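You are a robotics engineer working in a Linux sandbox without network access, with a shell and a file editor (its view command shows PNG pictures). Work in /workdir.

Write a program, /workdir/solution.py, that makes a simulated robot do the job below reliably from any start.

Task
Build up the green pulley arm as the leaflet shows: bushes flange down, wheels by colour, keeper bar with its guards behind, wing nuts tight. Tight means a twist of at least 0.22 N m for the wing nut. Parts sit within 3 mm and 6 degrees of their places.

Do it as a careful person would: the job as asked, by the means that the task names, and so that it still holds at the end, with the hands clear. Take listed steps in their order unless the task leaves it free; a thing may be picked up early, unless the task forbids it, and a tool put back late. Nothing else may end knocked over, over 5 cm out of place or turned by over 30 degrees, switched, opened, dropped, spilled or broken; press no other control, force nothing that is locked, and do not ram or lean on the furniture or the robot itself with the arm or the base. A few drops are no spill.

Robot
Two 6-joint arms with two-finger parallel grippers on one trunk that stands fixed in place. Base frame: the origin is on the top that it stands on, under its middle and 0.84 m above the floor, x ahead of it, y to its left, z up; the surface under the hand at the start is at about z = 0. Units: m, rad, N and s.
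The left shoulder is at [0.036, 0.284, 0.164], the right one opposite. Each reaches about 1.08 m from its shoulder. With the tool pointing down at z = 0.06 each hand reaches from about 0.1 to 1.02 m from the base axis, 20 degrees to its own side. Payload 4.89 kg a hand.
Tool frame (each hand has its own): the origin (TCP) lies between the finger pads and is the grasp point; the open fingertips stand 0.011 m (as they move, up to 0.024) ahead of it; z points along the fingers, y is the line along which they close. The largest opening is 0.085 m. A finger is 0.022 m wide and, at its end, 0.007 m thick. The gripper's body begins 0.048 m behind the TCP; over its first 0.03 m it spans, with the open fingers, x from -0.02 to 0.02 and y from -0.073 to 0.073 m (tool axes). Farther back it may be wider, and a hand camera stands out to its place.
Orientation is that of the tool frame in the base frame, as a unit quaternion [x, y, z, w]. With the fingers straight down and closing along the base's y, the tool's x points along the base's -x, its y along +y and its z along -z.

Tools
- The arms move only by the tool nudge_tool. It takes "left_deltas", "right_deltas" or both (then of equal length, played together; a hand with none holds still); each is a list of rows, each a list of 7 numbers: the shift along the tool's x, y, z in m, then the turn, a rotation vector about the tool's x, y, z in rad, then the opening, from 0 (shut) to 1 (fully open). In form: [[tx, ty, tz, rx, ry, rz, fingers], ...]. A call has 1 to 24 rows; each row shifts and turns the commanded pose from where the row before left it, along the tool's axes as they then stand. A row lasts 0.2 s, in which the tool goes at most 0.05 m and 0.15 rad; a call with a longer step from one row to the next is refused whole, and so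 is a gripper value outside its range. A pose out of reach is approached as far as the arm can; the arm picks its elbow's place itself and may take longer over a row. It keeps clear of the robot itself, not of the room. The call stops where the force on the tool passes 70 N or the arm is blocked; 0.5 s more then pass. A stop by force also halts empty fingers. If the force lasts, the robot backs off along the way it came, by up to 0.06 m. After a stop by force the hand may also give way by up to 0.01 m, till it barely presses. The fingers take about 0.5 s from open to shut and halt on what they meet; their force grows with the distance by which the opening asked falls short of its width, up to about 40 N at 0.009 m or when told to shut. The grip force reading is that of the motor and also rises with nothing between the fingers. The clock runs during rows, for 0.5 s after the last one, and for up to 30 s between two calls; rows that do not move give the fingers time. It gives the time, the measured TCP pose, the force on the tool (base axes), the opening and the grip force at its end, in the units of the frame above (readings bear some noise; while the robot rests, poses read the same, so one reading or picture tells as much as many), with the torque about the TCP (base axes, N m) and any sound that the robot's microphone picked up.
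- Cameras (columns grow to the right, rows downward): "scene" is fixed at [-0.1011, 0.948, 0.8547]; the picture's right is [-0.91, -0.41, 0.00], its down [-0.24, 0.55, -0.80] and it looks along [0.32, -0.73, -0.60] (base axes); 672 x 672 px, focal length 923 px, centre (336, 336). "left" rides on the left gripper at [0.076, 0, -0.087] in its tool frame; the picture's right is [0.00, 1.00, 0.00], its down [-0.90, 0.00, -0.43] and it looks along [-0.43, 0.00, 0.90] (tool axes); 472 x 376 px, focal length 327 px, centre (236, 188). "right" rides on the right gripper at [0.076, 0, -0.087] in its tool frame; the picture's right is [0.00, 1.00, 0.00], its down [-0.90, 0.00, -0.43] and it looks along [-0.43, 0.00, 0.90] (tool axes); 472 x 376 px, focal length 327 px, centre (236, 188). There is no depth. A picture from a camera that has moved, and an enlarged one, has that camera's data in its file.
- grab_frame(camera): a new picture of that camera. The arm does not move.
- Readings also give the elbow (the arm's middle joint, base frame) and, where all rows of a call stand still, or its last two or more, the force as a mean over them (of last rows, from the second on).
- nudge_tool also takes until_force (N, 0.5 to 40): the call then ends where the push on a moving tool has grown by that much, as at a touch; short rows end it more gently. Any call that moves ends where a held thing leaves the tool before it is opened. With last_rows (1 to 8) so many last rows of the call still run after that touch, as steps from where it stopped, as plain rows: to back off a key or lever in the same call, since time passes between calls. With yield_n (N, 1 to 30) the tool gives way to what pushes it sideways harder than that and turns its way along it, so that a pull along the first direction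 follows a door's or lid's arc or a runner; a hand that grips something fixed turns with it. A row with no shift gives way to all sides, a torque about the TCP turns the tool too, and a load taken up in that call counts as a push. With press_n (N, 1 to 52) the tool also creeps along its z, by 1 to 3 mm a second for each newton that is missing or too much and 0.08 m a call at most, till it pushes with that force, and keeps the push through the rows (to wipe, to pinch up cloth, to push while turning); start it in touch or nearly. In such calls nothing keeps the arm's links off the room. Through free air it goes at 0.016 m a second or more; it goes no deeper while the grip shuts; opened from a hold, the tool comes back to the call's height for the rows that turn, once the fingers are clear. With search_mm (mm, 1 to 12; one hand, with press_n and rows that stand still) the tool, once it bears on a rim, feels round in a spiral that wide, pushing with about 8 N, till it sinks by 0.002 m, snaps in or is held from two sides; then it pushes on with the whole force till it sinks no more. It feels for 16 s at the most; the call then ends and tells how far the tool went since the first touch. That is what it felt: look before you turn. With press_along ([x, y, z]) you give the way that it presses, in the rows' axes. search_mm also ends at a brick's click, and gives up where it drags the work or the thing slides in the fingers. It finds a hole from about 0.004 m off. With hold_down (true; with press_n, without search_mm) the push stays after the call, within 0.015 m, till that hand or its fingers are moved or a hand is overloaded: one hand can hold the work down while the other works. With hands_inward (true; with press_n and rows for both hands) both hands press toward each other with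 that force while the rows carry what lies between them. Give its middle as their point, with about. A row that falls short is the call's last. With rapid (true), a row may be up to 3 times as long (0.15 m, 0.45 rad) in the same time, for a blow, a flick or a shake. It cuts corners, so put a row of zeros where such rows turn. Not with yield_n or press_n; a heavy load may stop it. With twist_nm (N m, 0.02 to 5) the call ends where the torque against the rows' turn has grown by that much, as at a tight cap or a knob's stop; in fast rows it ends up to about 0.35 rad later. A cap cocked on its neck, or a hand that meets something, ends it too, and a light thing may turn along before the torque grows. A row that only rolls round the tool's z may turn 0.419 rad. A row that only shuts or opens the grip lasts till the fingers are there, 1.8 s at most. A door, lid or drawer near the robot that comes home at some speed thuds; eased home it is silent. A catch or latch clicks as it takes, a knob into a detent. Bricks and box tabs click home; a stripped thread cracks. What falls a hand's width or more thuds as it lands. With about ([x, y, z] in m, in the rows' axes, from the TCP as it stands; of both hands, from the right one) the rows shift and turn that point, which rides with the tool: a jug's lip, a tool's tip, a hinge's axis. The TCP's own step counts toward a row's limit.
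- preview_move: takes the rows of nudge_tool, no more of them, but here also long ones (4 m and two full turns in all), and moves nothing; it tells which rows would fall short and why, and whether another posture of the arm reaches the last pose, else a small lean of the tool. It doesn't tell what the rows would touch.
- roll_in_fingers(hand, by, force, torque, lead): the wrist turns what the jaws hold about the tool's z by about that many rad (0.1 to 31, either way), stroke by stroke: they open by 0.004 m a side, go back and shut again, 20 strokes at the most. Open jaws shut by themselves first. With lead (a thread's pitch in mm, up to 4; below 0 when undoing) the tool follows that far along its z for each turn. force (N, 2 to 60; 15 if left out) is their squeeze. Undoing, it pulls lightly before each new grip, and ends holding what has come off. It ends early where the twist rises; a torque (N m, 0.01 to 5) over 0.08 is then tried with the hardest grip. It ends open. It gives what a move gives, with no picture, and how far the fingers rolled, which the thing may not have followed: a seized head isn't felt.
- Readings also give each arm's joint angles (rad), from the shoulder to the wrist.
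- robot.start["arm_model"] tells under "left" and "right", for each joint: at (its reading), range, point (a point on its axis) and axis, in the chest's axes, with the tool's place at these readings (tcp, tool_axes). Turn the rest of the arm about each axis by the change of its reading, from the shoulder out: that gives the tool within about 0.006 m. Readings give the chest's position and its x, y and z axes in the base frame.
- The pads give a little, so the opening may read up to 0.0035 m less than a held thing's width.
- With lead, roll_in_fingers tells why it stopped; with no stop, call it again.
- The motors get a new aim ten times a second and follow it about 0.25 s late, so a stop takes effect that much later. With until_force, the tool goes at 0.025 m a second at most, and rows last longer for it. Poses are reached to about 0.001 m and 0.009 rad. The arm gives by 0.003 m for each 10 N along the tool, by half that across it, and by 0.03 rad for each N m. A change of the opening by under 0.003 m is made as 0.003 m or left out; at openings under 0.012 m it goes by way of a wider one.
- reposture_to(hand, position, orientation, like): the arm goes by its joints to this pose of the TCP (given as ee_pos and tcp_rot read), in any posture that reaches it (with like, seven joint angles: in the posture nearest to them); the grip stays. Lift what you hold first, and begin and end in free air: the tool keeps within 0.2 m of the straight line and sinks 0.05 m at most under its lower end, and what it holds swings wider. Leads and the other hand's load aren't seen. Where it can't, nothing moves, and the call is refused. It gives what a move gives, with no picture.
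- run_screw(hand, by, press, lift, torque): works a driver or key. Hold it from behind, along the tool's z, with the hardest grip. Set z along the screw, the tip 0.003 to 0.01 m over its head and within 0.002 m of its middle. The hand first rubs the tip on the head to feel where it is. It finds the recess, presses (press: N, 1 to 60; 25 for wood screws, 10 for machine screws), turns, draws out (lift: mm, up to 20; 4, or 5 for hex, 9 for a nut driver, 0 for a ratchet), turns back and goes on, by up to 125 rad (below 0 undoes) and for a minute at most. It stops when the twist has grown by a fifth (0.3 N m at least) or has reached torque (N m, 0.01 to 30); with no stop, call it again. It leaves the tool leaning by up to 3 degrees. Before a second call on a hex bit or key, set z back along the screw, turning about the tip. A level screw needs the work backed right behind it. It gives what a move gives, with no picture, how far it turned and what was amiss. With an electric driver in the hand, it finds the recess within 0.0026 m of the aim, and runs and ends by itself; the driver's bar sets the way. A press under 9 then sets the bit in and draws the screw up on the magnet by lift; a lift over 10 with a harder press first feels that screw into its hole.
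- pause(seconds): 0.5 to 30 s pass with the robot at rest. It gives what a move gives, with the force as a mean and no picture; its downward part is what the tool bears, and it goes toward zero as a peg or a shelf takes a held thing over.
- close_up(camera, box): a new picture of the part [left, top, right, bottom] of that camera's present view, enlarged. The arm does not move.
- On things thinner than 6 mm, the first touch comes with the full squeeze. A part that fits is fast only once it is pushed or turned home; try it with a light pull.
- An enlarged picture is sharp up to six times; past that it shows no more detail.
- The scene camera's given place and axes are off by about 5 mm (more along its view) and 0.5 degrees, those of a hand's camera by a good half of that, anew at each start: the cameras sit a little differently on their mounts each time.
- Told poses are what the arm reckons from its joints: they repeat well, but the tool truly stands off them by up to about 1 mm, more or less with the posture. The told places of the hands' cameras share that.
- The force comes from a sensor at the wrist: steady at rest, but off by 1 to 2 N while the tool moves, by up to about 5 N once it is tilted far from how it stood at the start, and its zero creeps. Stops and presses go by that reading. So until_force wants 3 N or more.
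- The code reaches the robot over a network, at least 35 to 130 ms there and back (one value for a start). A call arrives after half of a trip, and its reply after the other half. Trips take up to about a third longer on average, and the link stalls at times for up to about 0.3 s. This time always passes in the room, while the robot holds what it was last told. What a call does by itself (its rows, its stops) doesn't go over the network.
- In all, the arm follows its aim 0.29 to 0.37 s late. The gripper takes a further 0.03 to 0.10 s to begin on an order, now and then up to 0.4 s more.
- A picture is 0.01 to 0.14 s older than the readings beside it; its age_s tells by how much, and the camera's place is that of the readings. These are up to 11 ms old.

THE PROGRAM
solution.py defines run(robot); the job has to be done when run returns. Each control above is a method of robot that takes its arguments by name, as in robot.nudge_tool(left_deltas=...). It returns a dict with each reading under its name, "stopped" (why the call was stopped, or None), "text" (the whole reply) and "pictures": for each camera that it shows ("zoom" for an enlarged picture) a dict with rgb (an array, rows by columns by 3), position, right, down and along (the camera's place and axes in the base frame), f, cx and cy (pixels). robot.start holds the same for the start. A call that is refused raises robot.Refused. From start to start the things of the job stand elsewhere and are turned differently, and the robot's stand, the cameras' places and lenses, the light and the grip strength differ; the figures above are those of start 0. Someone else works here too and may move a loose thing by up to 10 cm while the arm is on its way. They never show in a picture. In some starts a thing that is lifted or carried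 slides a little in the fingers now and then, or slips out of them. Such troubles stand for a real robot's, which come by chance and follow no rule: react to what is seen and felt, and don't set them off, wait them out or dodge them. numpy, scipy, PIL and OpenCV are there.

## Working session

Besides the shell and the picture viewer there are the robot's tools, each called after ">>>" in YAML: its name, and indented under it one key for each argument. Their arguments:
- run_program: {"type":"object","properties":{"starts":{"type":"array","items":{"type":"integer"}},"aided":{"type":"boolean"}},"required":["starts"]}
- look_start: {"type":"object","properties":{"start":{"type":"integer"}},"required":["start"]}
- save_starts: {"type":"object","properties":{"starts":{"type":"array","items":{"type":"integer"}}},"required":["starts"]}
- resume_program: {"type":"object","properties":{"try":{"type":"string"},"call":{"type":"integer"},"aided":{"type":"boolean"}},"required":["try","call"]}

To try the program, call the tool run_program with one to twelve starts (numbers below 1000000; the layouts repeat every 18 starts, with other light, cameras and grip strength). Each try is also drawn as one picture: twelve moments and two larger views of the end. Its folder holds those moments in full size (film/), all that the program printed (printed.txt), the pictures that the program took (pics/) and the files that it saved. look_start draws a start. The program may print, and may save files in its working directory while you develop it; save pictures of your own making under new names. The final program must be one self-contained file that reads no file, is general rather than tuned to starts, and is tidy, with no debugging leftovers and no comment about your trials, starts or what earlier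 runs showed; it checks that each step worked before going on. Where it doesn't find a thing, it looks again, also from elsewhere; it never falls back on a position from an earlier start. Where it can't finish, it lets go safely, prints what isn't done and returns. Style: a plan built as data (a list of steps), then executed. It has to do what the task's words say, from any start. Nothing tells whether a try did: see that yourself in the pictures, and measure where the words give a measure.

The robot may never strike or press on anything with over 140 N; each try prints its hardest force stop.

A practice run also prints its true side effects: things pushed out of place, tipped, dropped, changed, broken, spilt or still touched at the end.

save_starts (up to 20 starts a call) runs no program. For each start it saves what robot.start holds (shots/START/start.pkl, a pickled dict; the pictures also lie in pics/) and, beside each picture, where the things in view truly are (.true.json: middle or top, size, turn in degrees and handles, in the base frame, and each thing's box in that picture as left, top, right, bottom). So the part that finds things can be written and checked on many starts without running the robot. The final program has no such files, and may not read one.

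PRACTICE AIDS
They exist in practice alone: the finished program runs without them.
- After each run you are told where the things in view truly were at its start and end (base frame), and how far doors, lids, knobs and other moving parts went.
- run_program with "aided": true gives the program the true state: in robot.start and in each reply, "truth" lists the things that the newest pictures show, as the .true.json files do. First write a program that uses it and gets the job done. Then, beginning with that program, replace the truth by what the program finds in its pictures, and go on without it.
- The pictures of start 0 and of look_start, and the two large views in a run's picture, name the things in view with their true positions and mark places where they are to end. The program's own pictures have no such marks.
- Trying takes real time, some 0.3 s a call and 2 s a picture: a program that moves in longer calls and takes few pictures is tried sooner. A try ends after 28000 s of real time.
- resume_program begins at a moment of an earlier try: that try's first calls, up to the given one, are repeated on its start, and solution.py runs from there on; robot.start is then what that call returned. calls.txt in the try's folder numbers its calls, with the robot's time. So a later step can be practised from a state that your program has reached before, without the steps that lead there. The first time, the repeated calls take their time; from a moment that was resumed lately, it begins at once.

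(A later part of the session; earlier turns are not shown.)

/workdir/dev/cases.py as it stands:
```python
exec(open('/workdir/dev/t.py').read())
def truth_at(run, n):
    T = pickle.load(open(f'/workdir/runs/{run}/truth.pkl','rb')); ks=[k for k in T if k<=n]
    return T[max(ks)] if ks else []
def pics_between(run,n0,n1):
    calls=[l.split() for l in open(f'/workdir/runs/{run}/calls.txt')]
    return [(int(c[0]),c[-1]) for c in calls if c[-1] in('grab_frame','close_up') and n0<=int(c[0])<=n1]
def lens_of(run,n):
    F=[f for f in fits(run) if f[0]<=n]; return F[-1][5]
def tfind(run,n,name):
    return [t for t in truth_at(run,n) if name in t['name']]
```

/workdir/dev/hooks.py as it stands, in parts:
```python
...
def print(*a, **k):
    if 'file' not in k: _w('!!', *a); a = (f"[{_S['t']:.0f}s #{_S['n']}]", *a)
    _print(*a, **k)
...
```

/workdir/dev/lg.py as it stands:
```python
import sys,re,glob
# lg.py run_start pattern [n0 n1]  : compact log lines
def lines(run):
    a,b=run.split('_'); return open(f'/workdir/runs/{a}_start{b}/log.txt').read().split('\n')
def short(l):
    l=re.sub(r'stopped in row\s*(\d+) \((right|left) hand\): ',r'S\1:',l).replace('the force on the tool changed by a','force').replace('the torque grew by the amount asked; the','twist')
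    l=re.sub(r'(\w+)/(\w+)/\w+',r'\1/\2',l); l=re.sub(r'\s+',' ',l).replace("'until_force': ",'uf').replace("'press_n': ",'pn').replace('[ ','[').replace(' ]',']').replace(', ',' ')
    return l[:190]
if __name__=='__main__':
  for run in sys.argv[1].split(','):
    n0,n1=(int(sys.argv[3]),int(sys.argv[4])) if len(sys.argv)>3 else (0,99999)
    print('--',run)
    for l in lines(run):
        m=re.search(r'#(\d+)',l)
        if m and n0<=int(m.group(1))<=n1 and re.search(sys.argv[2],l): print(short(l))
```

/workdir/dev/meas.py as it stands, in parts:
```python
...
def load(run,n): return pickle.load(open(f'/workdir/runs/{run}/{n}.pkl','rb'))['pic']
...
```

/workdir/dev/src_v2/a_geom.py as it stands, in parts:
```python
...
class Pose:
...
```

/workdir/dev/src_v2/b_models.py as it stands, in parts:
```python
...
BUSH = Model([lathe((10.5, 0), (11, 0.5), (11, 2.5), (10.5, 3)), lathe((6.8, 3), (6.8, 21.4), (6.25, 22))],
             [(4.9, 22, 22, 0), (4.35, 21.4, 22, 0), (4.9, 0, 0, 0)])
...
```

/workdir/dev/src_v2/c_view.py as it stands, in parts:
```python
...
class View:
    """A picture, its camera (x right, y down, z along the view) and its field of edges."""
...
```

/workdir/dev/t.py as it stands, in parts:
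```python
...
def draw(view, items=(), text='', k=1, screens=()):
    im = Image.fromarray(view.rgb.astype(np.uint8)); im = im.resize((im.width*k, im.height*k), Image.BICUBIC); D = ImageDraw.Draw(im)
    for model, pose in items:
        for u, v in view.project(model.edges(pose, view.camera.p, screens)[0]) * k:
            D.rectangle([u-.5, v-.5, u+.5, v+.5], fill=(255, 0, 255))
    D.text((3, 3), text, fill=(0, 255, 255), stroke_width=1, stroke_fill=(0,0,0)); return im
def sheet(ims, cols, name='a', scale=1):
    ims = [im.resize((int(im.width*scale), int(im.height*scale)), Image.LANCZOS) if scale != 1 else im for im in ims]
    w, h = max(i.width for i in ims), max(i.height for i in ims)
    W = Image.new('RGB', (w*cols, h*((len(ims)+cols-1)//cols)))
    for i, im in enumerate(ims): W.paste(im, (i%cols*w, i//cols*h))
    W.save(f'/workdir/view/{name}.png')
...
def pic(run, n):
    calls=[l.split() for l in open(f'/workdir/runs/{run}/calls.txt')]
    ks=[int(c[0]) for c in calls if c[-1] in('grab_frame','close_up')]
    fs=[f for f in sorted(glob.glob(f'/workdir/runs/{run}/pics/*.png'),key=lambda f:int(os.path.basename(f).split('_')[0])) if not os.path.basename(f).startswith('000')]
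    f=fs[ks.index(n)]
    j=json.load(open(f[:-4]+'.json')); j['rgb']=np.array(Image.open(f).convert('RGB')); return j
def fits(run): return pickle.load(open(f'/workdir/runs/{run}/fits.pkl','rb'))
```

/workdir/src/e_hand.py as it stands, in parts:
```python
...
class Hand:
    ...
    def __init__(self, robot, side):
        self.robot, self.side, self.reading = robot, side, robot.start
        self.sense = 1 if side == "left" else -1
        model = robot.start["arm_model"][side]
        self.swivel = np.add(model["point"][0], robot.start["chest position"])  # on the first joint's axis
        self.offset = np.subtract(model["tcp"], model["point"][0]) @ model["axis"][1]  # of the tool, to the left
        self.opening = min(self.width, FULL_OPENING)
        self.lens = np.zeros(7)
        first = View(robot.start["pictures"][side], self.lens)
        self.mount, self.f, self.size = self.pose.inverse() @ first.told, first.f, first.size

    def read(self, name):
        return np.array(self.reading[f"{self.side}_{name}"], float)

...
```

View /workdir/view/a.png

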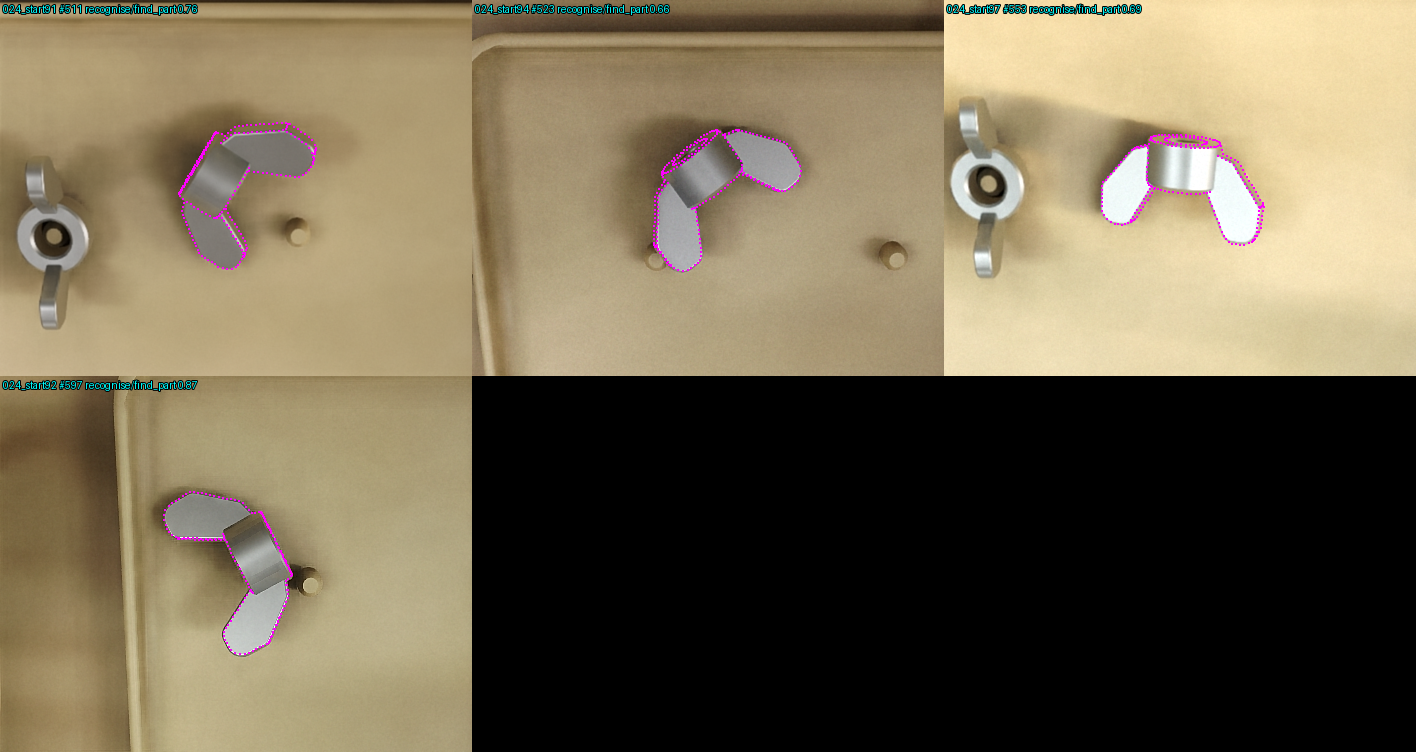

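```bash
cd /workdir && python3 - <<'EOF'
exec(open('/workdir/dev/t.py').read())
ims=[]
for run,n in (('024_start89',161),('024_start89',163),('024_start89',167),('024_start89',184)):
    f=max([f for f in fits(run) if f[0]==n],key=lambda f:f[4]); ims.append(draw(View(pic(run,n),f[5]),[(BUSH,Pose(f[2],f[3]))],f'{run} #{n}',screens=f[6]))
sheet(ims,4,'b',0.8)
EOF
```

```text
(no output)
```

View /workdir/view/b.png

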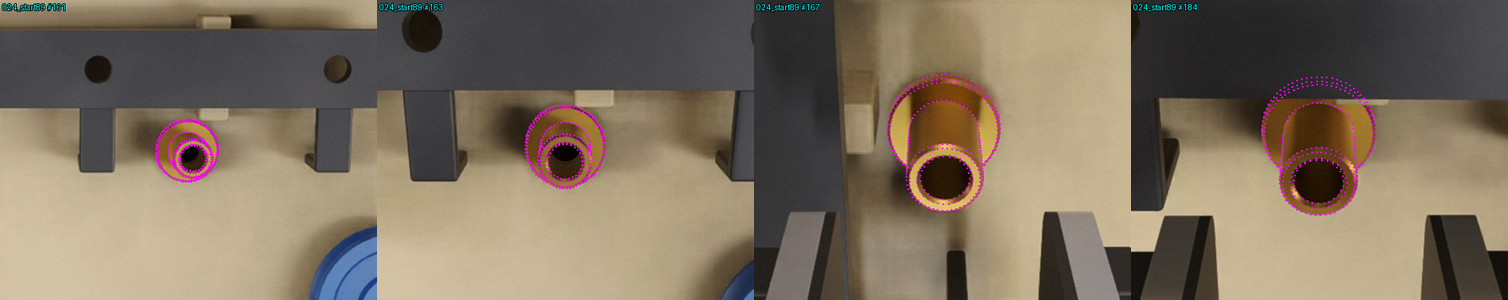

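```bash
cd /workdir && python3 dev/lg.py 024_91 'carry_to|PINCH|!!|set_jaws/reach|find_part NUT 0.[6-9]' 636 870 | cut -c1-175 | grep -v 'move/travel\|move/rise\|descend' | head -90
```

```text
-- 024_91
1010.9 #636 set_jaws/reach p [450. 84.9 38.2] ln [-2.7 -7.2] yw -129.1 j 3.00 F [0.2 -1.7 10.6] Tz 0.04 w 26.5 
1010.9 #636 !! screw the wing nut tight on stud 4: the fingers did not close on the fallen wing nut
1028.9 #647 FIT recognise/find_part NUT 0.78 [444.7 74.7 14.8] tilt 120.6 hd 150.0
1028.9 #647 PINCH [450.7 85.2 27.8] [0. -0.] -65 w 31
1047.3 #655 set_jaws/reach p [450.9 85.3 37.4] ln [0.3 0.2] yw -65.3 j 1.84 F [-0.2 -0.1 0.0] Tz 0.01 w 10.5 
1049.1 #656 shift/caught p [451. 85.2 41.3] ln [0.3 0.2] yw -65.3 j 1.84 F [-0.5 0.0 -0.4] Tz 0.02 w 10.5 
1051.0 #657 shift/caught p [450.7 85.3 45.2] ln [0.3 0.2] yw -65.3 j 1.84 F [-0.7 -0.2 0.1] Tz 0.02 w 10.5 
1055.7 #658 feel/carry_to {uf4} p [450.6 84.7 104.6] ln [0.3 0.2] yw -65.3 j 1.83 F [-0.1 -0.2 -0.4] Tz 0.02 w 10.5 
1058.9 #661 move/carry_to p [431. -90.9 99.7] ln [-0.2 0.1] yw -65.2 j 1.59 F [-0.7 -0.2 -0.1] Tz 0.03 w 10.5 
1066.8 #664 feel/carry_to {uf4} p [431.4 -90.8 36.7] ln [-0.2 0.3] yw -64.7 j 1.58 F [0.3 -0.2 0.0] Tz 0.02 w 10.1 S19:forces much as
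1067.8 #665 set_jaws/carry_to p [431.4 -90.8 36.7] ln [-0.2 0.3] yw -64.7 j 1.58 F [0.0 -0.1 -0.3] Tz 0.02 w 20.4 
1069.3 #666 move/carry_to p [430.7 -91.2 77.3] ln [-0.2 0.3] yw -64.7 j 1.58 F [0.2 -0.2 -0.7] Tz 0.01 w 20.4 
1073.3 #669 FIT recognise/find_part NUT 0.66 [431.4 -99.3 8.] tilt 90.1 hd 116.4
1101.2 #679 set_jaws/reach p [447.3 -88.6 31.2] ln [-7. -3.] yw -144.2 j 3.02 F [0.1 -0.9 0.6] Tz 0.03 w 39.3 
1103.0 #680 shift/caught p [447.3 -88.8 34.6] ln [-7. -3.] yw -144.2 j 3.02 F [0.1 -0.5 -0.3] Tz 0.03 w 38.9 
1104.9 #681 shift/caught p [447.8 -87.8 38.4] ln [-7. -3.] yw -144.2 j 3.02 F [0.3 -0.8 -0.3] Tz 0.02 w 38.9 
1109.0 #682 feel/carry_to {uf4} p [444.3 -81.7 92.3] ln [-7. -3.] yw -144.2 j 3.04 F [0.0 -0.8 0.5] Tz 0.02 w 0.0 S19:the held thing left the tool; the commanded
1120.3 #686 move/carry_to p [433.8 157.6 100.2] ln [-60.2 -0.4] yw 90.2 j -0.33 F [0.2 -3.1 1.5] Tz 0.01 w 0.0 
1129.4 #689 feel/carry_to {uf4} p [434.2 159.1 25.2] ln [-60.4 -0.1] yw 90.0 j -0.33 F [-0.1 -2.5 1.9] Tz 0.06 w 0.0 
1130.5 #690 feel/carry_to {uf4} p [434.2 159.2 25.1] ln [-60.4 -0.1] yw 90.0 j -0.33 F [-0.1 -2.5 2.5] Tz 0.08 w 0.0 S3:forces much as 
1131.6 #691 set_jaws/carry_to p [434.2 159.1 25.4] ln [-60.2 0.2] yw 90.2 j -0.33 F [0.1 -2.7 2.7] Tz 0.09 w 10.1 
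1133.0 #692 move/carry_to p [433.6 158.5 65.7] ln [-60.1 -0.] yw 90.4 j -0.33 F [-0.4 -2.3 1.4] Tz 0.08 w 10.1 
1156.9 #702 FIT recognise/find_part NUT 0.77 [457.7 -75.3 15.5] tilt 120.4 hd 157.5
1176.1 #711 !! screw the wing nut tight on stud 4: the fingers met something on their way to the wing nut
1192.6 #721 FIT recognise/find_part NUT 0.78 [457.7 -75.2 15.4] tilt 120.3 hd 157.5
1192.6 #721 PINCH [456.2 -65.3 28.7] [0. -0.] 11 w 31
1208.6 #728 set_jaws/reach p [456. -65.3 29.8] ln [0.2 0.] yw 11.3 j 0.28 F [0.0 -0.7 0.7] Tz 0.04 w 22.5 
1210.5 #729 shift/caught p [455.7 -65.4 33.2] ln [0.2 0.] yw 11.3 j 0.28 F [-0.4 -0.3 0.4] Tz 0.04 w 22.5 
1212.4 #730 shift/caught p [455.7 -65.3 37.4] ln [0.2 0.] yw 11.3 j 0.28 F [-0.4 -0.1 0.0] Tz 0.02 w 22.5 
1217.1 #731 feel/carry_to {uf4} p [455.8 -66. 97.7] ln [0.2 0.] yw 11.3 j 0.28 F [-0.4 0.0 -0.6] Tz 0.01 w 22.5 
1221.3 #734 move/carry_to p [347.7 240. 99.4] ln [0.1 -0.3] yw 11.1 j 0.78 F [0.0 -0.5 0.4] Tz 0.03 w 22.5 
1230.0 #737 feel/carry_to {uf4} p [348.3 240.6 29.1] ln [0.1 -0.3] yw 11.1 j 0.78 F [0.4 0.1 0.6] Tz 0.03 w 22.1 S23:forces much as
1231.0 #738 set_jaws/carry_to p [348.3 240.5 29.1] ln [0.1 -0.3] yw 11.1 j 0.78 F [0.1 -0.1 0.1] Tz 0.04 w 31.5 
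1232.5 #739 move/carry_to p [347.8 240.2 69.2] ln [0.1 -0.2] yw 11.1 j 0.78 F [-0.6 -0.2 -0.6] Tz 0.01 w 31.5 
1252.3 #747 FIT recognise/find_part NUT 0.70 [369.7 245.8 10.6] tilt 90.2 hd -139.4
1273.0 #757 set_jaws/reach p [359.7 261.7 31.5] ln [-6.2 6.9] yw -49.5 j 1.82 F [-0.6 -0.3 0.3] Tz 0.05 w 38.9 
1275.0 #758 shift/caught p [359.7 261.7 35.6] ln [-6.2 6.9] yw -49.5 j 1.82 F [-0.7 -0.3 -0.2] Tz 0.05 w 38.9 
1277.1 #759 shift/caught p [360.2 262.4 39.2] ln [-6.2 6.9] yw -49.5 j 1.82 F [-0.7 0.2 0.2] Tz 0.05 w 38.9 
1281.8 #760 feel/carry_to {uf4} p [368. 268.9 98.4] ln [-6.2 6.9] yw -49.5 j 1.82 F [-0.6 -0.5 -0.5] Tz 0.03 w 38.9 
1289.6 #763 move/carry_to p [429.6 212.5 105.9] ln [-45. -0.2] yw 90.4 j -0.44 F [0.2 -2.5 1.0] Tz 0.03 w 38.4 
1298.3 #766 feel/carry_to {uf4} p [430.1 212.8 36.2] ln [-45. -0.] yw 90.3 j -0.44 F [-0.3 -2.5 2.1] Tz 0.09 w 38.9 S22:forces much as
1299.4 #767 set_jaws/carry_to p [430.1 212.8 36.2] ln [-45. -0.] yw 90.3 j -0.44 F [0.1 -2.6 1.7] Tz 0.05 w 49.1 
1300.9 #768 move/carry_to p [429.7 212.7 76.6] ln [-45. -0.] yw 90.3 j -0.44 F [0.2 -2.7 1.2] Tz 0.02 w 49.1 
1306.0 #771 FIT recognise/find_part NUT 0.77 [432.8 198.6 13.6] tilt 120.7 hd -8.8
1327.6 #781 set_jaws/reach p [430.4 183.5 27.3] ln [-0.1 0.2] yw 81.0 j -0.58 F [0.3 0.1 0.3] Tz 0.04 w 38.9 
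1329.5 #782 shift/caught p [430.5 183.6 31.] ln [-0.1 0.2] yw 81.0 j -0.58 F [-0.5 -0.5 0.1] Tz 0.04 w 38.9 
1331.4 #783 shift/caught p [430.2 183.5 34.8] ln [-0.1 0.2] yw 81.0 j -0.58 F [-0.4 -0.3 -0.1] Tz 0.03 w 38.9 
1333.3 #784 feel/carry_to {uf4} p [430.4 183.5 56.9] ln [-0.1 0.2] yw 81.0 j -0.58 F [-0.1 -0.3 0.2] Tz 0.01 w 0.0 S8:the held thing left the tool; the commanded 
1338.6 #787 move/carry_to p [430.5 -161.2 100.4] ln [-34.5 -0.2] yw 90.3 j -0.92 F [0.2 -1.8 1.3] Tz 0.05 w 0.0 
1347.3 #790 feel/carry_to {uf4} p [430.9 -160.4 29.8] ln [-34.6 -0.1] yw 90.2 j -0.91 F [0.2 -1.3 1.4] Tz 0.05 w 0.0 S23:forces much as
1348.4 #791 set_jaws/carry_to p [431. -160.3 30.1] ln [-34.6 -0.1] yw 90.2 j -0.91 F [0.2 -1.2 2.2] Tz 0.05 w 10.1 
1349.8 #792 move/carry_to p [430.5 -160.8 70.1] ln [-34.5 -0.1] yw 90.2 j -0.91 F [-0.2 -2.2 0.7] Tz 0.07 w 10.1 
1372.0 #800 FIT recognise/find_part NUT 0.70 [435.6 203. 10.] tilt 91.7 hd -10.1
1393.5 #810 set_jaws/reach p [434.5 184. 31.3] ln [3.7 8.3] yw 79.4 j -0.62 F [-0.1 0.0 0.6] Tz 0.04 w 38.9 
1395.3 #811 shift/caught p [435.4 183.2 35.3] ln [3.7 8.3] yw 79.4 j -0.62 F [-0.2 0.1 0.1] Tz 0.03 w 38.9 
1397.2 #812 shift/caught p [435.7 183.1 39.3] ln [3.7 8.3] yw 79.4 j -0.62 F [-0.6 0.3 -0.6] Tz 0.04 w 38.9 
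1402.1 #813 feel/carry_to {uf4} p [445.4 179.4 99.3] ln [3.7 8.3] yw 79.4 j -0.63 F [0.0 -0.2 0.0] Tz 0.03 w 38.9 
1406.5 #816 move/carry_to p [347.8 297.3 112.3] ln [-30.8 -0.] yw 90.1 j -0.42 F [0.8 -1.8 0.9] Tz 0.0 w 38.9 
1415.8 #819 feel/carry_to {uf4} p [347.6 297.6 37.8] ln [-30.9 0.1] yw 90.1 j -0.42 F [0.1 -1.4 1.9] Tz 0.07 w 38.9 S24:forces much as
1416.9 #820 set_jaws/carry_to p [347.6 297.6 37.7] ln [-30.9 0.1] yw 90.1 j -0.42 F [0.0 -1.6 1.3] Tz 0.07 w 49.1 
1418.4 #821 move/carry_to p [347.7 297.9 77.7] ln [-30.8 -0.] yw 90.1 j -0.42 F [0.3 -1.8 1.2] Tz 0.02 w 49.1 
1423.5 #824 FIT recognise/find_part NUT 0.77 [346.9 290.6 14.2] tilt 120.7 hd 9.9
1444.9 #834 set_jaws/reach p [349.9 274.8 27.4] ln [0.4 -0.2] yw 100.3 j -0.75 F [0.2 -1.2 0.7] Tz 0.04 w 38.9 
1446.8 #835 shift/caught p [349.7 274.6 31.2] ln [0.4 -0.2] yw 100.3 j -0.75 F [0.6 -0.7 0.5] Tz 0.04 w 38.9 
1448.6 #836 shift/caught p [349.9 274.4 35.1] ln [0.4 -0.2] yw 100.3 j -0.75 F [0.0 -0.3 0.2] Tz 0.04 w 38.9 
1453.3 #837 feel/carry_to {uf4} p [349.2 274.9 95.6] ln [0.4 -0.4] yw 100.3 j -0.75 F [0.5 -0.1 -0.3] Tz 0.03 w 38.9 
1456.9 #840 move/carry_to p [429.7 290. 106.] ln [-25.7 -0.1] yw 89.9 j -0.53 F [-0.2 -1.4 1.1] Tz 0.08 w 38.9 
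1466.2 #843 feel/carry_to {uf4} p [430. 290.4 30.2] ln [-25.8 0.] yw 89.9 j -0.53 F [0.2 -1.7 2.0] Tz 0.04 w 38.9 S24:forces much as
1467.3 #844 set_jaws/carry_to p [430. 290.4 30.1] ln [-25.8 0.] yw 89.9 j -0.53 F [0.3 -1.5 1.9] Tz 0.03 w 48.7 
1468.8 #845 move/carry_to p [429.5 290.1 70.] ln [-25.8 0.] yw 89.9 j -0.53 F [0.6 -1.1 0.9] Tz 0.0 w 48.7 
1470.7 #847 !! screw the wing nut tight on stud 4: the right hand did not get through: S2:the arm was blocked; the commanded pose is now the measured one
1484.6 #856 FIT recognise/find_part NUT 0.68 [433.2 301. 10.8] tilt 89.7 hd -0.5
1505.1 #866 set_jaws/reach p [435.8 284.5 37.8] ln [-0.2 9.3] yw 89.5 j -0.69 F [-0.3 0.1 4.6] Tz 0.05 w 26.5 S1:the force on the tool passed its limit at 70
1505.1 #866 !! screw the wing nut tight on stud 4: the fingers did not close on the fallen wing nut
```

```bash
cd /workdir && python3 - <<'EOF'
exec(open('/workdir/dev/cases.py').read())
T=pickle.load(open('runs/024_start91/truth.pkl','rb'))
for name in ('leaflet','tray'):
    last=None
    for n in sorted(T):
        for t in T[n]:
            if name in t['name']:
                m=np.array(t['middle'])
                if last is None or np.linalg.norm(m-last)>0.002: print(name,n,m,t.get('size'))
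                last=m
EOF
python3 dev/lg.py 024_91 '.' 845 849 | cut -c1-215;  python3 dev/lg.py 024_91 '^(?!.*FIT)' 905 921 | cut -c1-215
```

```text
-- 024_91
1468.8 #845 move/carry_to p [429.5 290.1 70.] ln [-25.8 0.] yw 89.9 j -0.53 F [0.6 -1.1 0.9] Tz 0.0 w 48.7 
1469.9 #846 move/rise p [429.7 290.2 98.8] ln [-25.7 -0.1] yw 89.9 j -0.53 F [0.5 -1.5 1.5] Tz 0.0 w 48.7 S2:the arm was blocked; the commanded pose is n
1470.7 #847 move/rise p [429.6 289.9 70.2] ln [-26.1 0.2] yw 90.0 j -0.53 F [0.1 -2.1 1.2] Tz 0.06 w 48.7 
1470.7 #847 !! screw the wing nut tight on stud 4: the right hand did not get through: S2:the arm was blocked; the commanded pose is now the measured one
1471.8 #848 move/rise p [429.6 288.4 115.6] ln [-25.6 -0.] yw 90.0 j -0.53 F [0.5 -1.8 1.1] Tz 0.01 w 48.7 
1471.8 #848 == STEP screw the wing nut tight on stud 4
1472.8 #849 move/rise p [428.2 286.7 124.] ln [-25.6 -0.] yw 90.0 j -0.53 F [0.0 -1.8 0.9] Tz 0.04 w 48.7 
-- 024_91
1589.4 #905 feel/descend {uf6} p [418.1 258.8 54.5] ln [-0.2 0.5] yw 88.7 j -0.64 F [0.5 -0.3 0.8] Tz 0.05 w 45.1 
1590.5 #906 move/descend p [418. 258.7 53.4] ln [0.2 0.8] yw 89.2 j -0.65 F [0.1 -0.3 0.5] Tz 0.06 w 45.1 
1591.5 #907 move/align p [419. 257.9 51.3] ln [0.2 0.8] yw 89.2 j -0.65 F [0.5 0.3 0.5] Tz 0.05 w 45.1 
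1592.6 #908 move/align p [418.5 258.3 48.1] ln [-0.3 0.8] yw 89.2 j -0.65 F [0.1 -0.2 0.5] Tz 0.05 w 45.1 
1593.7 #909 move/align p [417.8 258.6 49.5] ln [0.2 0.5] yw 89.2 j -0.65 F [0.0 -0.3 0.1] Tz 0.04 w 45.1 
1594.8 #910 move/align p [419.1 257.7 48.4] ln [0. 1.] yw 89.2 j -0.65 F [-0.2 -0.3 0.2] Tz 0.05 w 45.1 
1598.1 #911 feel/reach {uf4} p [418.7 257.9 26.1] ln [0.1 0.9] yw 89.2 j -0.65 F [0.4 -0.6 0.5] Tz 0.05 w 45.1 S14:forces much as
1599.0 #912 move/reach p [418.5 257.9 27.3] ln [0. 1.] yw 89.2 j -0.65 F [0.2 -0.2 0.4] Tz 0.04 w 45.1 
1600.1 #913 set_jaws/reach p [418.5 257.8 27.4] ln [0. 1.] yw 89.2 j -0.65 F [0.4 -0.3 0.4] Tz 0.04 w 38.9 
1601.9 #914 shift/caught p [418.7 257.7 31.4] ln [0. 1.] yw 89.2 j -0.65 F [0.4 -0.2 -0.1] Tz 0.05 w 38.9 
1603.8 #915 shift/caught p [418.6 257.8 35.1] ln [0. 1.] yw 89.2 j -0.65 F [0.0 -0.4 -0.1] Tz 0.04 w 38.9 
1608.5 #916 feel/carry_to {uf4} p [419.4 258.3 95.8] ln [0. 1.] yw 89.2 j -0.65 F [0.2 -0.4 0.1] Tz 0.02 w 38.9 
1609.4 #917 move/rise p [418.9 257.8 124.3] ln [0. 1.] yw 89.2 j -0.65 F [0.3 -0.2 -0.4] Tz 0.03 w 38.9 
1610.3 #918 move/travel p [418.9 273.9 125.9] ln [0.1 0.2] yw 89.8 j -0.65 F [0.1 -0.3 0.0] Tz 0.04 w 38.9 
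1613.1 #919 move/carry_to p [417.7 268.5 107.8] ln [-27.9 -0.3] yw 90.1 j -0.52 F [0.1 -0.9 0.9] Tz 0.05 w 38.9 S5:the arm was blocked (hand on something outsi
1614.2 #920 move/carry_to p [418.1 270.5 117.2] ln [-13.9 -0.2] yw 90.0 j -0.59 F [0.7 -0.8 0.5] Tz 0.02 w 38.9 
1614.2 #920 !! screw the wing nut tight on stud 4: the right hand did not get through: S5:the arm was blocked (hand on something outside); the commanded pose is now the measured one
1615.0 #921 move/rise p [418.2 270.4 124.5] ln [-13.9 -0.2] yw 90.0 j -0.59 F [0.5 -1.1 0.7] Tz 0.03 w 38.9 Traceback (most recent call last):
  File "<stdin>", line 8, in <module>
KeyError: 'middle'
```

```bash
cd /workdir && python3 dev/lg.py 024_88 'seen_on_stud|!!' 440 750 | cut -c1-150; python3 dev/lg.py 024_87 '.' 18 32 | grep 'FIT\|!!' | cut -c1-150;  python3 dev/lg.py 024_93 '.' 234 243 | cut -c1-170; python3 dev/lg.py 024_97 'carry_to|PINCH|!!|set_jaws/reach|find_part NUT 0.[6-9]' 736 850 | cut -c1-175 | grep -v 'move/travel\|move/rise\|descend\|caught' | head -40
```

```text
-- 024_88
 663.5 #455 move/travel p [271.8 94.1 124.7] ln [-0.2 -0.] yw 0.2 j 0.93 F [-1.0 0.5 -0.3] Tz 0.0 w 50.1 
 663.5 #456 FIT seen_on_stud/fit_nut NUT 0.67 [229.7 92.6 56.6] tilt 0.6 hd 40.1
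 663.5 #456 !! screw the wing nut tight on stud 1: the wing nut is not down on the bar
 665.1 #457 move/travel p [271.4 93.1 124.9] ln [-0.2 -0.] yw 0.2 j 0.93 F [-0.6 0.4 -0.2] Tz 0.01 w 50.1 
 665.1 #458 FIT seen_on_stud/resume NUT 0.67 [230. 92.6 56.8] tilt 0.7 hd 40.1
 689.3 #477 move/travel p [271.2 93.1 124.6] ln [0.3 -0.2] yw 0.0 j 0.94 F [-0.3 0.2 -0.1] Tz 0.01 w 50.1 
 689.3 #478 FIT seen_on_stud/fit_nut NUT 0.65 [229.7 92.6 56.7] tilt 0.6 hd 36.0
 689.3 #478 !! screw the wing nut tight on stud 1: the wing nut is not down on the bar
 690.9 #479 move/travel p [271.2 93.6 125.3] ln [-0.2 -0.] yw 0.0 j 0.94 F [-0.4 0.2 -0.1] Tz 0.0 w 50.4 
 690.9 #480 FIT seen_on_stud/resume NUT 0.66 [229.7 92.5 56.4] tilt 0.3 hd 36.1
 712.0 #497 move/travel p [271. 93.4 125.] ln [-0.1 0.1] yw 0.2 j 0.93 F [-1.1 0.5 0.0] Tz 0.01 w 50.1 
 712.0 #498 FIT seen_on_stud/fit_nut NUT 0.68 [229.6 92.3 56.4] tilt 0.9 hd 32.5
 857.1 #582 move/travel p [270.8 12.6 124.9] ln [0. 0.2] yw -0.2 j 0.84 F [-0.7 -0.2 0.2] Tz 0.0 w 50.1 
 857.1 #583 FIT seen_on_stud/fit_nut NUT 0.56 [228.2 12.2 56.4] tilt 0.6 hd 34.0
 998.0 #655 move/travel p [268.1 -67.6 125.2] ln [0.1 0.1] yw 0.2 j 0.70 F [-0.8 0.3 0.3] Tz 0.01 w 50.1 
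 998.0 #656 FIT seen_on_stud/fit_nut NUT 0.68 [226.3 -68. 56.] tilt 0.9 hd 69.1
1145.5 #727 move/travel p [265.3 -147.3 124.8] ln [0. -0.] yw 0.2 j 0.52 F [-0.3 0.7 0.3] Tz 0.01 w 50.1 
1145.5 #728 FIT seen_on_stud/fit_nut NUT 0.67 [223.2 -148.1 57.2] tilt 1.1 hd 20.7
1145.5 #728 !! screw the wing nut tight on stud 4: the wing nut is not down on the bar
1147.1 #729 move/travel p [264.9 -148.2 124.8] ln [0. -0.] yw -0.3 j 0.53 F [-0.2 0.4 0.2] Tz 0.01 w 50.1 
1147.1 #730 FIT seen_on_stud/resume NUT 0.68 [223.1 -148. 57.] tilt 1.1 hd 20.6
1166.5 #745 move/travel p [265.7 -148.2 124.8] ln [-0.5 0.2] yw -0.0 j 0.52 F [-0.1 0.5 0.0] Tz -0.01 w 50.1 
1166.5 #746 FIT seen_on_stud/fit_nut NUT 0.69 [223.2 -148.1 55.9] tilt 0.5 hd 10.8
1168.9 #747 !! The pulley arm is built up.
 38.5 #29 FIT calibrate/g WHEEL 0.93 [380.8 155.4 4.5] tilt 0.0 hd 0.0
 38.5 #29 FIT calibrate/g WHEEL 0.94 [375.7 151.5 5.1] tilt 0.0 hd 0.0
 38.5 #29 FIT calibrate/g WHEEL 0.98 [380.4 155.3 5.3] tilt 0.0 hd 0.0
 38.5 #29 FIT calibrate/g WHEEL 0.92 [384.5 151.3 5.2] tilt 0.0 hd 0.0
 38.5 #29 FIT calibrate/g WHEEL 0.07 [391.4 153.1 5.4] tilt 0.0 hd 0.0
 38.5 #29 FIT calibrate/g WHEEL 0.06 [391.2 153. 5.7] tilt 0.0 hd 0.0
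 38.5 #29 FIT calibrate/g WHEEL 0.89 [379.3 150.8 14.5] tilt 0.0 hd 0.0
 38.5 #29 FIT calibrate/g WHEEL 0.88 [379.9 150.8 13.4] tilt 0.0 hd 0.0
 38.5 #29 FIT calibrate/g WHEEL 0.98 [382.7 151.3 13.4] tilt 0.0 hd 0.0
 38.5 #29 FIT calibrate/g WHEEL 0.85 [380.7 151.3 13.1] tilt 0.0 hd 0.0
 38.5 #29 FIT calibrate/g WHEEL 0.07 [385. 149.2 14.8] tilt 0.0 hd 0.0
 38.5 #29 FIT calibrate/g WHEEL 0.06 [383.4 151.5 15.6] tilt 0.0 hd 0.0
 38.5 #29 !! calibrate the camera: the views of the wheel do not agree
 40.9 #31 FIT recognise/find_part WHEEL 0.89 [380.1 237.2 5.4] tilt 0.0 hd -0.4
-- 024_93
 326.2 #234 FIT recognise/find_part WHEEL 0.80 [429.8 -173.2 4.3] tilt 0.0 hd 0.1
 326.2 #234 YAW 30
 328.1 #235 move/travel p [429.7 -173.3 125.1] ln [0.5 -0.4] yw 30.0 j -0.24 F [0.5 0.3 0.0] Tz -0.04 w 68.4 
 331.0 #236 feel/descend {uf6} p [429.6 -172.9 74.] ln [0.4 -0.2] yw 29.9 j -0.24 F [0.2 0.2 0.2] Tz -0.02 w 68.4 
 332.4 #237 move/descend p [429.8 -173. 74.9] ln [0.1 0.1] yw 29.9 j -0.24 F [0.0 0.7 0.2] Tz -0.02 w 68.4 
 332.4 #238 FIT take/fetch WHEEL 0.77 [430.3 -173.4 3.7] tilt 0.0 hd 0.1
 334.2 #239 feel/descend {uf6} p [430.8 -172.8 54.] ln [0.1 0.] yw 29.9 j -0.24 F [-0.3 0.6 0.9] Tz -0.02 w 68.4 
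 335.3 #240 move/descend p [430.6 -174.2 54.2] ln [0.1 0.] yw 29.9 j -0.24 F [0.1 0.4 0.8] Tz -0.02 w 68.4 
 339.1 #241 feel/reach {uf4} p [430.6 -174.1 25.8] ln [0.1 0.] yw 29.9 j -0.24 F [-0.1 0.4 0.3] Tz -0.03 w 68.4 
 340.4 #242 set_jaws/reach p [430.6 -174.2 27.9] ln [0. -0.] yw 30.3 j -0.25 F [-1.0 0.7 5.7] Tz -0.04 w 0.0 
 340.4 #242 !! fit the wheel on stud 3: the fingers did not close on the wheel
 341.9 #243 set_jaws/let_go/<module> p [430.5 -174.2 28.2] ln [0. -0.] yw 30.3 j -0.25 F [-0.9 0.8 1.7] Tz -0.03 w 16.0 
-- 024_97
1234.4 #736 set_jaws/reach p [447.3 -145.7 37.6] ln [-1.7 9.4] yw 99.4 j -1.42 F [-0.3 0.0 3.0] Tz 0.03 w 11.2 
1234.4 #736 !! screw the wing nut tight on stud 4: the fingers did not close on the fallen wing nut
1250.9 #746 FIT recognise/find_part NUT 0.67 [444.2 -126.2 9.2] tilt 91.1 hd 47.8
1250.9 #746 PINCH [449.3 -136.5 29.7] [0. -0.] 6 w 33
1272.3 #753 set_jaws/reach p [449.8 -136.3 30.4] ln [0.1 0.] yw 6.3 j 0.24 F [-0.2 0.8 0.8] Tz 0.01 w 15.8 
1281.3 #756 feel/carry_to {uf4} p [449.3 -136.3 98.] ln [0.1 -0.1] yw 6.3 j 0.24 F [-0.2 0.1 -0.9] Tz 0.0 w 15.8 
1285.2 #759 move/carry_to p [434.1 89.7 100.3] ln [0.1 -0.1] yw 6.3 j 0.61 F [-0.3 0.1 -0.6] Tz 0.01 w 15.8 
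1294.2 #762 feel/carry_to {uf4} p [434.2 90.2 30.1] ln [0.1 -0.1] yw 6.3 j 0.61 F [0.0 0.2 -0.1] Tz 0.01 w 15.8 S23:forces much as
1295.4 #763 set_jaws/carry_to p [434.1 90.2 30.1] ln [0.1 -0.1] yw 6.3 j 0.61 F [-0.1 0.2 -0.6] Tz 0.01 w 25.6 
1297.0 #764 move/carry_to p [433.7 90.1 69.9] ln [0.1 -0.1] yw 6.3 j 0.61 F [-0.2 0.2 -0.5] Tz -0.01 w 25.6 
1299.5 #767 FIT recognise/find_part NUT 0.70 [423.2 94.5 9.2] tilt 89.8 hd 32.5
1322.4 #777 set_jaws/reach p [435.8 80.5 31.6] ln [-5.7 8.1] yw 122.5 j -1.44 F [0.2 0.1 0.5] Tz 0.01 w 39.2 
1331.4 #780 feel/carry_to {uf4} p [445. 86.9 100.1] ln [-5.6 8.] yw 122.5 j -1.44 F [0.3 0.7 0.4] Tz 0.0 w 0.0 
1336.7 #783 move/carry_to p [348.6 206.2 102.4] ln [-55.3 -0.1] yw 90.2 j -0.30 F [1.0 0.1 2.1] Tz -0.16 w 0.0 
1346.1 #786 feel/carry_to {uf4} p [348.3 205.6 26.3] ln [-55.4 -0.] yw 90.2 j -0.30 F [0.4 1.5 4.1] Tz -0.1 w 0.0 
1347.3 #787 feel/carry_to {uf4} p [348.3 205.6 26.3] ln [-55.5 -0.] yw 90.2 j -0.30 F [0.7 0.0 3.2] Tz -0.09 w 0.0 S3:forces much as 
1348.5 #788 set_jaws/carry_to p [348.3 205.7 26.5] ln [-55.5 0.1] yw 90.1 j -0.30 F [0.5 0.5 2.5] Tz -0.09 w 10.1 
1350.3 #789 move/carry_to p [349.3 204.9 66.8] ln [-55.4 0.1] yw 90.0 j -0.30 F [0.4 0.5 1.7] Tz -0.09 w 10.1 
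1371.6 #797 FIT recognise/find_part NUT 0.69 [426.1 89.3 8.8] tilt 89.1 hd 31.9
1394.5 #807 set_jaws/reach p [438.1 75.3 31.] ln [-5.4 7.4] yw 122.3 j -1.44 F [0.0 0.0 0.8] Tz 0.0 w 39.2 
1403.2 #810 feel/carry_to {uf4} p [446.1 81.6 98.3] ln [-5.4 7.4] yw 122.3 j -1.44 F [0.7 0.1 -0.1] Tz -0.02 w 39.2 
1408.5 #813 move/carry_to p [430. 166.7 100.4] ln [-58.1 -0.3] yw 90.2 j -0.34 F [1.0 0.6 1.7] Tz -0.15 w 39.2 
1416.8 #816 feel/carry_to {uf4} p [429.8 166. 34.7] ln [-58.4 -0.1] yw 90.3 j -0.34 F [0.9 0.8 3.0] Tz -0.11 w 39.2 S20:forces much as
1418.0 #817 set_jaws/carry_to p [429.8 166. 34.7] ln [-58.4 -0.1] yw 90.3 j -0.34 F [0.8 0.6 2.2] Tz -0.12 w 49.7 
1419.6 #818 move/carry_to p [429.8 166.3 75.1] ln [-58.4 -0.1] yw 90.3 j -0.34 F [1.0 0.6 2.1] Tz -0.17 w 49.7 
1426.8 #822 FIT recognise/find_part NUT 0.68 [429.9 163.4 1.] tilt 0.0 hd 167.1
1447.6 #830 set_jaws/reach p [429.5 163.6 28.4] ln [-0. -0.1] yw -13.3 j 1.04 F [0.1 0.2 0.6] Tz 0.02 w 16.9 
```

```bash
cd /workdir && python3 - <<'EOF'
exec(open('/workdir/dev/cases.py').read())
T=pickle.load(open('runs/024_start91/truth.pkl','rb'))
print([t for t in T[max(T)]][:1] if T[max(T)] else T[min(T)][:1])
for run in sorted(glob.glob('runs/024_*')+glob.glob('runs/021_*')):
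  T=pickle.load(open(run+'/truth.pkl','rb'))
  for name in ('leaflet','tray'):
    last=None
    for n in sorted(T):
        for t in T[n]:
            if name in t['name']:
                m=np.array(t.get('middle') or t.get('center') or t.get('position') or t.get('centre') or t.get('pos'))
                if last is not None and np.linalg.norm(m-last)>0.003: print(run,name,ln,n,last,m)
                last=m; ln=n
import collections
Z=collections.defaultdict(list)
for run in sorted(glob.glob('runs/024_*')+glob.glob('runs/021_*')):
    F=fits(os.path.basename(run)); per=collections.defaultdict(list)
    for f in F:
        if f[7].startswith('seen_on_stud/fit') and f[4]>0.38:
            d=(f[2][2]-{'BUSH':.024,'WHEEL':.027,'BAR':.046,'NUT':.054}[f[1]])*1000
            if d<3.5: per[f[1]].append(round(d,1))
    print(run[5:],{k:(min(v),max(v)) for k,v in per.items()}.__repr__().replace('np.float64',''))
EOF
```

```text
[{'name': 'green pulley arm', 'centre': [0.23, 0.056, 0.043], 'size': [0.365, 0.084, 0.085], 'yaw': -90.0, 'tilt': 0, 'foot_top_z': [0.0, 0.085]}]
runs/024_start91 tray 690 691 [0.391 0.055 0.01 ] [0.397 0.055 0.01 ]
runs/024_start93 tray 241 246 [0.388 0.055 0.011] [0.387 0.06  0.011]
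runs/024_start94 tray 666 667 [0.387 0.055 0.01 ] [0.388 0.063 0.01 ]
runs/024_start94 tray 738 763 [0.389 0.064 0.011] [0.39  0.061 0.011]
021_start56 {'BUSH': ((-0.3), (0.3)), 'WHEEL': ((-0.3), (0.4)), 'BAR': ((-0.9), (-0.9)), 'NUT': ((1.3), (1.8))}
021_start57 {'BUSH': ((-0.5), (-0.1)), 'WHEEL': ((-0.3), (0.5)), 'BAR': ((-0.5), (-0.5)), 'NUT': ((1.0), (1.6))}
021_start59 {'BUSH': ((-0.9), (-0.3)), 'WHEEL': ((-0.6), (0.2)), 'BAR': ((-0.7), (-0.7)), 'NUT': ((1.0), (1.3))}
021_start60 {'BUSH': ((-1.0), (-0.7)), 'WHEEL': ((-0.8), (-0.2)), 'BAR': ((-1.6), (-1.6)), 'NUT': ((0.5), (1.5))}
021_start61 {'BUSH': ((-1.1), (-0.7)), 'WHEEL': ((-1.0), (0.2)), 'BAR': ((-0.9), (-0.9)), 'NUT': ((-1.1), (0.8))}
021_start63 {'BUSH': ((0.4), (0.5)), 'WHEEL': ((0.2), (1.1)), 'BAR': ((-0.2), (-0.2)), 'NUT': ((1.3), (1.8))}
021_start64 {'BUSH': ((-0.9), (-0.5)), 'WHEEL': ((-0.2), (-0.0)), 'BAR': ((-0.9), (-0.9)), 'NUT': ((-0.0), (1.0))}
021_start66 {'BUSH': ((-1.0), (-0.4)), 'WHEEL': ((-0.8), (-0.1)), 'BAR': ((-1.4), (-1.4)), 'NUT': ((0.5), (0.8))}
021_start67 {'BUSH': ((-0.2), (-0.0)), 'WHEEL': ((-0.1), (0.0))}
021_start69 {'BUSH': ((-0.7), (-0.4)), 'WHEEL': ((-0.5), (1.2)), 'BAR': ((-1.4), (-1.4)), 'NUT': ((1.0), (1.3))}
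021_start70 {'BUSH': ((-0.8), (-0.0)), 'WHEEL': ((-0.8), (0.8)), 'BAR': ((-1.8), (-1.8)), 'NUT': ((0.6), (1.4))}
021_start71 {'BUSH': ((-0.6), (-0.3)), 'WHEEL': ((-0.4), (0.3)), 'BAR': ((-0.8), (-0.8)), 'NUT': ((1.0), (1.1))}
024_start87 {'BUSH': ((-0.5), (-0.1)), 'WHEEL': ((-0.5), (0.5)), 'BAR': ((-0.9), (-0.9)), 'NUT': ((1.4), (1.8))}
024_start88 {'BUSH': ((0.2), (1.5)), 'WHEEL': ((0.1), (1.2)), 'BAR': ((-1.2), (-1.2)), 'NUT': ((1.9), (3.2))}
024_start89 {'BUSH': ((-0.1), (0.8))}
024_start90 {'BUSH': ((-0.7), (-0.5)), 'WHEEL': ((-0.6), (0.1)), 'BAR': ((-0.1), (-0.1)), 'NUT': ((0.7), (0.9))}
024_start91 {'BUSH': ((0.0), (1.2)), 'WHEEL': ((-0.1), (0.6)), 'BAR': ((-0.7), (-0.7)), 'NUT': ((1.2), (1.4))}
024_start92 {'BUSH': ((-0.7), (-0.5)), 'WHEEL': ((-0.6), (0.2)), 'BAR': ((-0.9), (-0.9)), 'NUT': ((0.4), (1.1))}
024_start93 {'BUSH': ((-0.4), (0.1)), 'WHEEL': ((0.0), (0.5)), 'BAR': ((-1.1), (-1.1)), 'NUT': ((1.2), (1.8))}
024_start94 {'BUSH': ((-0.8), (-0.6)), 'WHEEL': ((-0.8), (-0.0)), 'BAR': ((-1.0), (-1.0)), 'NUT': ((0.7), (1.0))}
024_start95 {'BUSH': ((-0.7), (-0.2)), 'WHEEL': ((-0.6), (0.2)), 'BAR': ((-1.1), (-1.1)), 'NUT': ((0.5), (1.5))}
024_start96 {'BUSH': ((-0.5), (-0.0)), 'WHEEL': ((-0.4), (0.4)), 'BAR': ((-1.2), (-1.2)), 'NUT': ((0.5), (1.1))}
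024_start97 {'BUSH': ((-1.0), (0.1)), 'WHEEL': ((-1.0), (0.3)), 'BAR': ((-1.9), (-1.9)), 'NUT': ((0.9), (1.5))}
024_start98 {'BUSH': ((-0.4), (0.6)), 'WHEEL': ((-0.3), (0.5)), 'BAR': ((-1.1), (-1.1)), 'NUT': ((-0.3), (1.4))}
```

```bash
cd /workdir && python3 - <<'EOF'
exec(open('/workdir/dev/cases.py').read())
T=pickle.load(open('runs/024_start91/truth.pkl','rb'))
print([(n,t['centre']) for n in sorted(T) for t in T[n] if 'leaflet' in t['name']][::3])
seen={}
for n in sorted(T):
    for t in T[n]:
        if not any(k in t['name'] for k in('bush','wheel','nut')): seen.setdefault(t['name'],t)
for t in seen.values(): print({k:v for k,v in t.items() if k in('name','centre','size','yaw','tilt','foot_top_z')})
EOF
ls runs/024_start91/film
```

```text
[(64, [0.647, -0.028, 0.133]), (105, [0.647, -0.028, 0.133]), (108, [0.647, -0.028, 0.133]), (111, [0.647, -0.028, 0.133]), (114, [0.647, -0.028, 0.133]), (119, [0.647, -0.028, 0.133]), (150, [0.647, -0.028, 0.133]), (153, [0.647, -0.028, 0.133]), (156, [0.647, -0.028, 0.133]), (159, [0.647, -0.028, 0.133]), (254, [0.647, -0.028, 0.133]), (257, [0.647, -0.028, 0.133]), (260, [0.647, -0.028, 0.133]), (267, [0.647, -0.028, 0.133]), (270, [0.647, -0.028, 0.133]), (273, [0.647, -0.028, 0.133]), (283, [0.647, -0.028, 0.133]), (363, [0.647, -0.028, 0.133]), (366, [0.647, -0.028, 0.133]), (369, [0.647, -0.028, 0.133]), (372, [0.647, -0.028, 0.133]), (436, [0.647, -0.028, 0.133]), (439, [0.647, -0.028, 0.133]), (442, [0.647, -0.028, 0.133]), (445, [0.647, -0.028, 0.133]), (525, [0.647, -0.028, 0.133]), (540, [0.647, -0.028, 0.133]), (543, [0.647, -0.028, 0.133]), (546, [0.647, -0.028, 0.133]), (557, [0.647, -0.028, 0.133]), (598, [0.647, -0.028, 0.133]), (646, [0.647, -0.028, 0.133]), (661, [0.647, -0.028, 0.133]), (664, [0.647, -0.028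, 0.133]), (667, [0.647, -0.028, 0.133]), (670, [0.647, -0.028, 0.133]), (673, [0.647, -0.028, 0.133]), (676, [0.647, -0.028, 0.133]), (679, [0.647, -0.028, 0.133]), (682, [0.647, -0.028, 0.133]), (702, [0.647, -0.028, 0.133]), (705, [0.647, -0.028, 0.133]), (708, [0.647, -0.028, 0.133]), (711, [0.647, -0.028, 0.133]), (720, [0.647, -0.028, 0.133]), (723, [0.647, -0.028, 0.133]), (726, [0.647, -0.028, 0.133]), (729, [0.647, -0.028, 0.133]), (732, [0.647, -0.028, 0.133])]
{'name': 'green pulley arm', 'centre': [0.232, 0.055, 0.043], 'size': [0.365, 0.084, 0.085], 'yaw': -90.0, 'tilt': 0, 'foot_top_z': [0.0, 0.085]}
{'name': 'black keeper bar', 'centre': [0.356, 0.055, 0.018], 'size': [0.276, 0.048, 0.022], 'yaw': -90.0, 'tilt': 0, 'foot_top_z': [0.007, 0.029]}
{'name': 'lid', 'centre': [0.573, -0.306, 0.18], 'size': [0.038, 0.038, 0.024], 'yaw': 92.0, 'tilt': 0, 'foot_top_z': [0.168, 0.192]}
{'name': 'long beige tray', 'centre': [0.388, 0.055, 0.011], 'size': [0.56, 0.18, 0.021], 'yaw': -90.0, 'tilt': 0, 'foot_top_z': [0.0, 0.021]}
{'name': 'spray bottle trigger', 'centre': [0.65, 0.233, 0.225]}
{'name': 'sponge', 'centre': [0.53, 0.25, 0.016]}
{'name': 'spray bottle', 'centre': [0.65, 0.27, 0.135], 'size': [0.111, 0.058, 0.27], 'yaw': 90.0, 'tilt': 0, 'foot_top_z': [0.0, 0.27]}
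{'name': 'press stud', 'centre': [0.38, 0.37, 0.003], 'size': [0.015, 0.015, 0.005], 'yaw': 90.0, 'tilt': 0, 'foot_top_z': [0.0, 0.005]}
{'name': 'pulley arm leaflet', 'centre': [0.647, -0.028, 0.133], 'size': [0.42, 0.193, 0.265], 'yaw': -92.0, 'tilt': 0, 'foot_top_z': [0.0, 0.265]}
{'name': 'hand wash bottle', 'centre': [0.573, -0.306, 0.094], 'size': [0.06, 0.041, 0.188], 'yaw': 92.0, 'tilt': 0, 'foot_top_z': [0.0, 0.188]}
{'name': 'laundry card', 'centre': [0.23, -0.46, 0.0], 'size': [0.11, 0.075, 0.001], 'yaw': -90.0, 'tilt': 0, 'foot_top_z': [0.0, 0.001]}
{'name': 'stud press ram', 'centre': [0.505, 0.46, 0.146]}
00_0s.png
01_48s.png
02_96s.png
03_160s.png
04_257s.png
05_395s.png
06_608s.png
07_751s.png
08_926s.png
09_1151s.png
10_1418s.png
11_1698s.png
```

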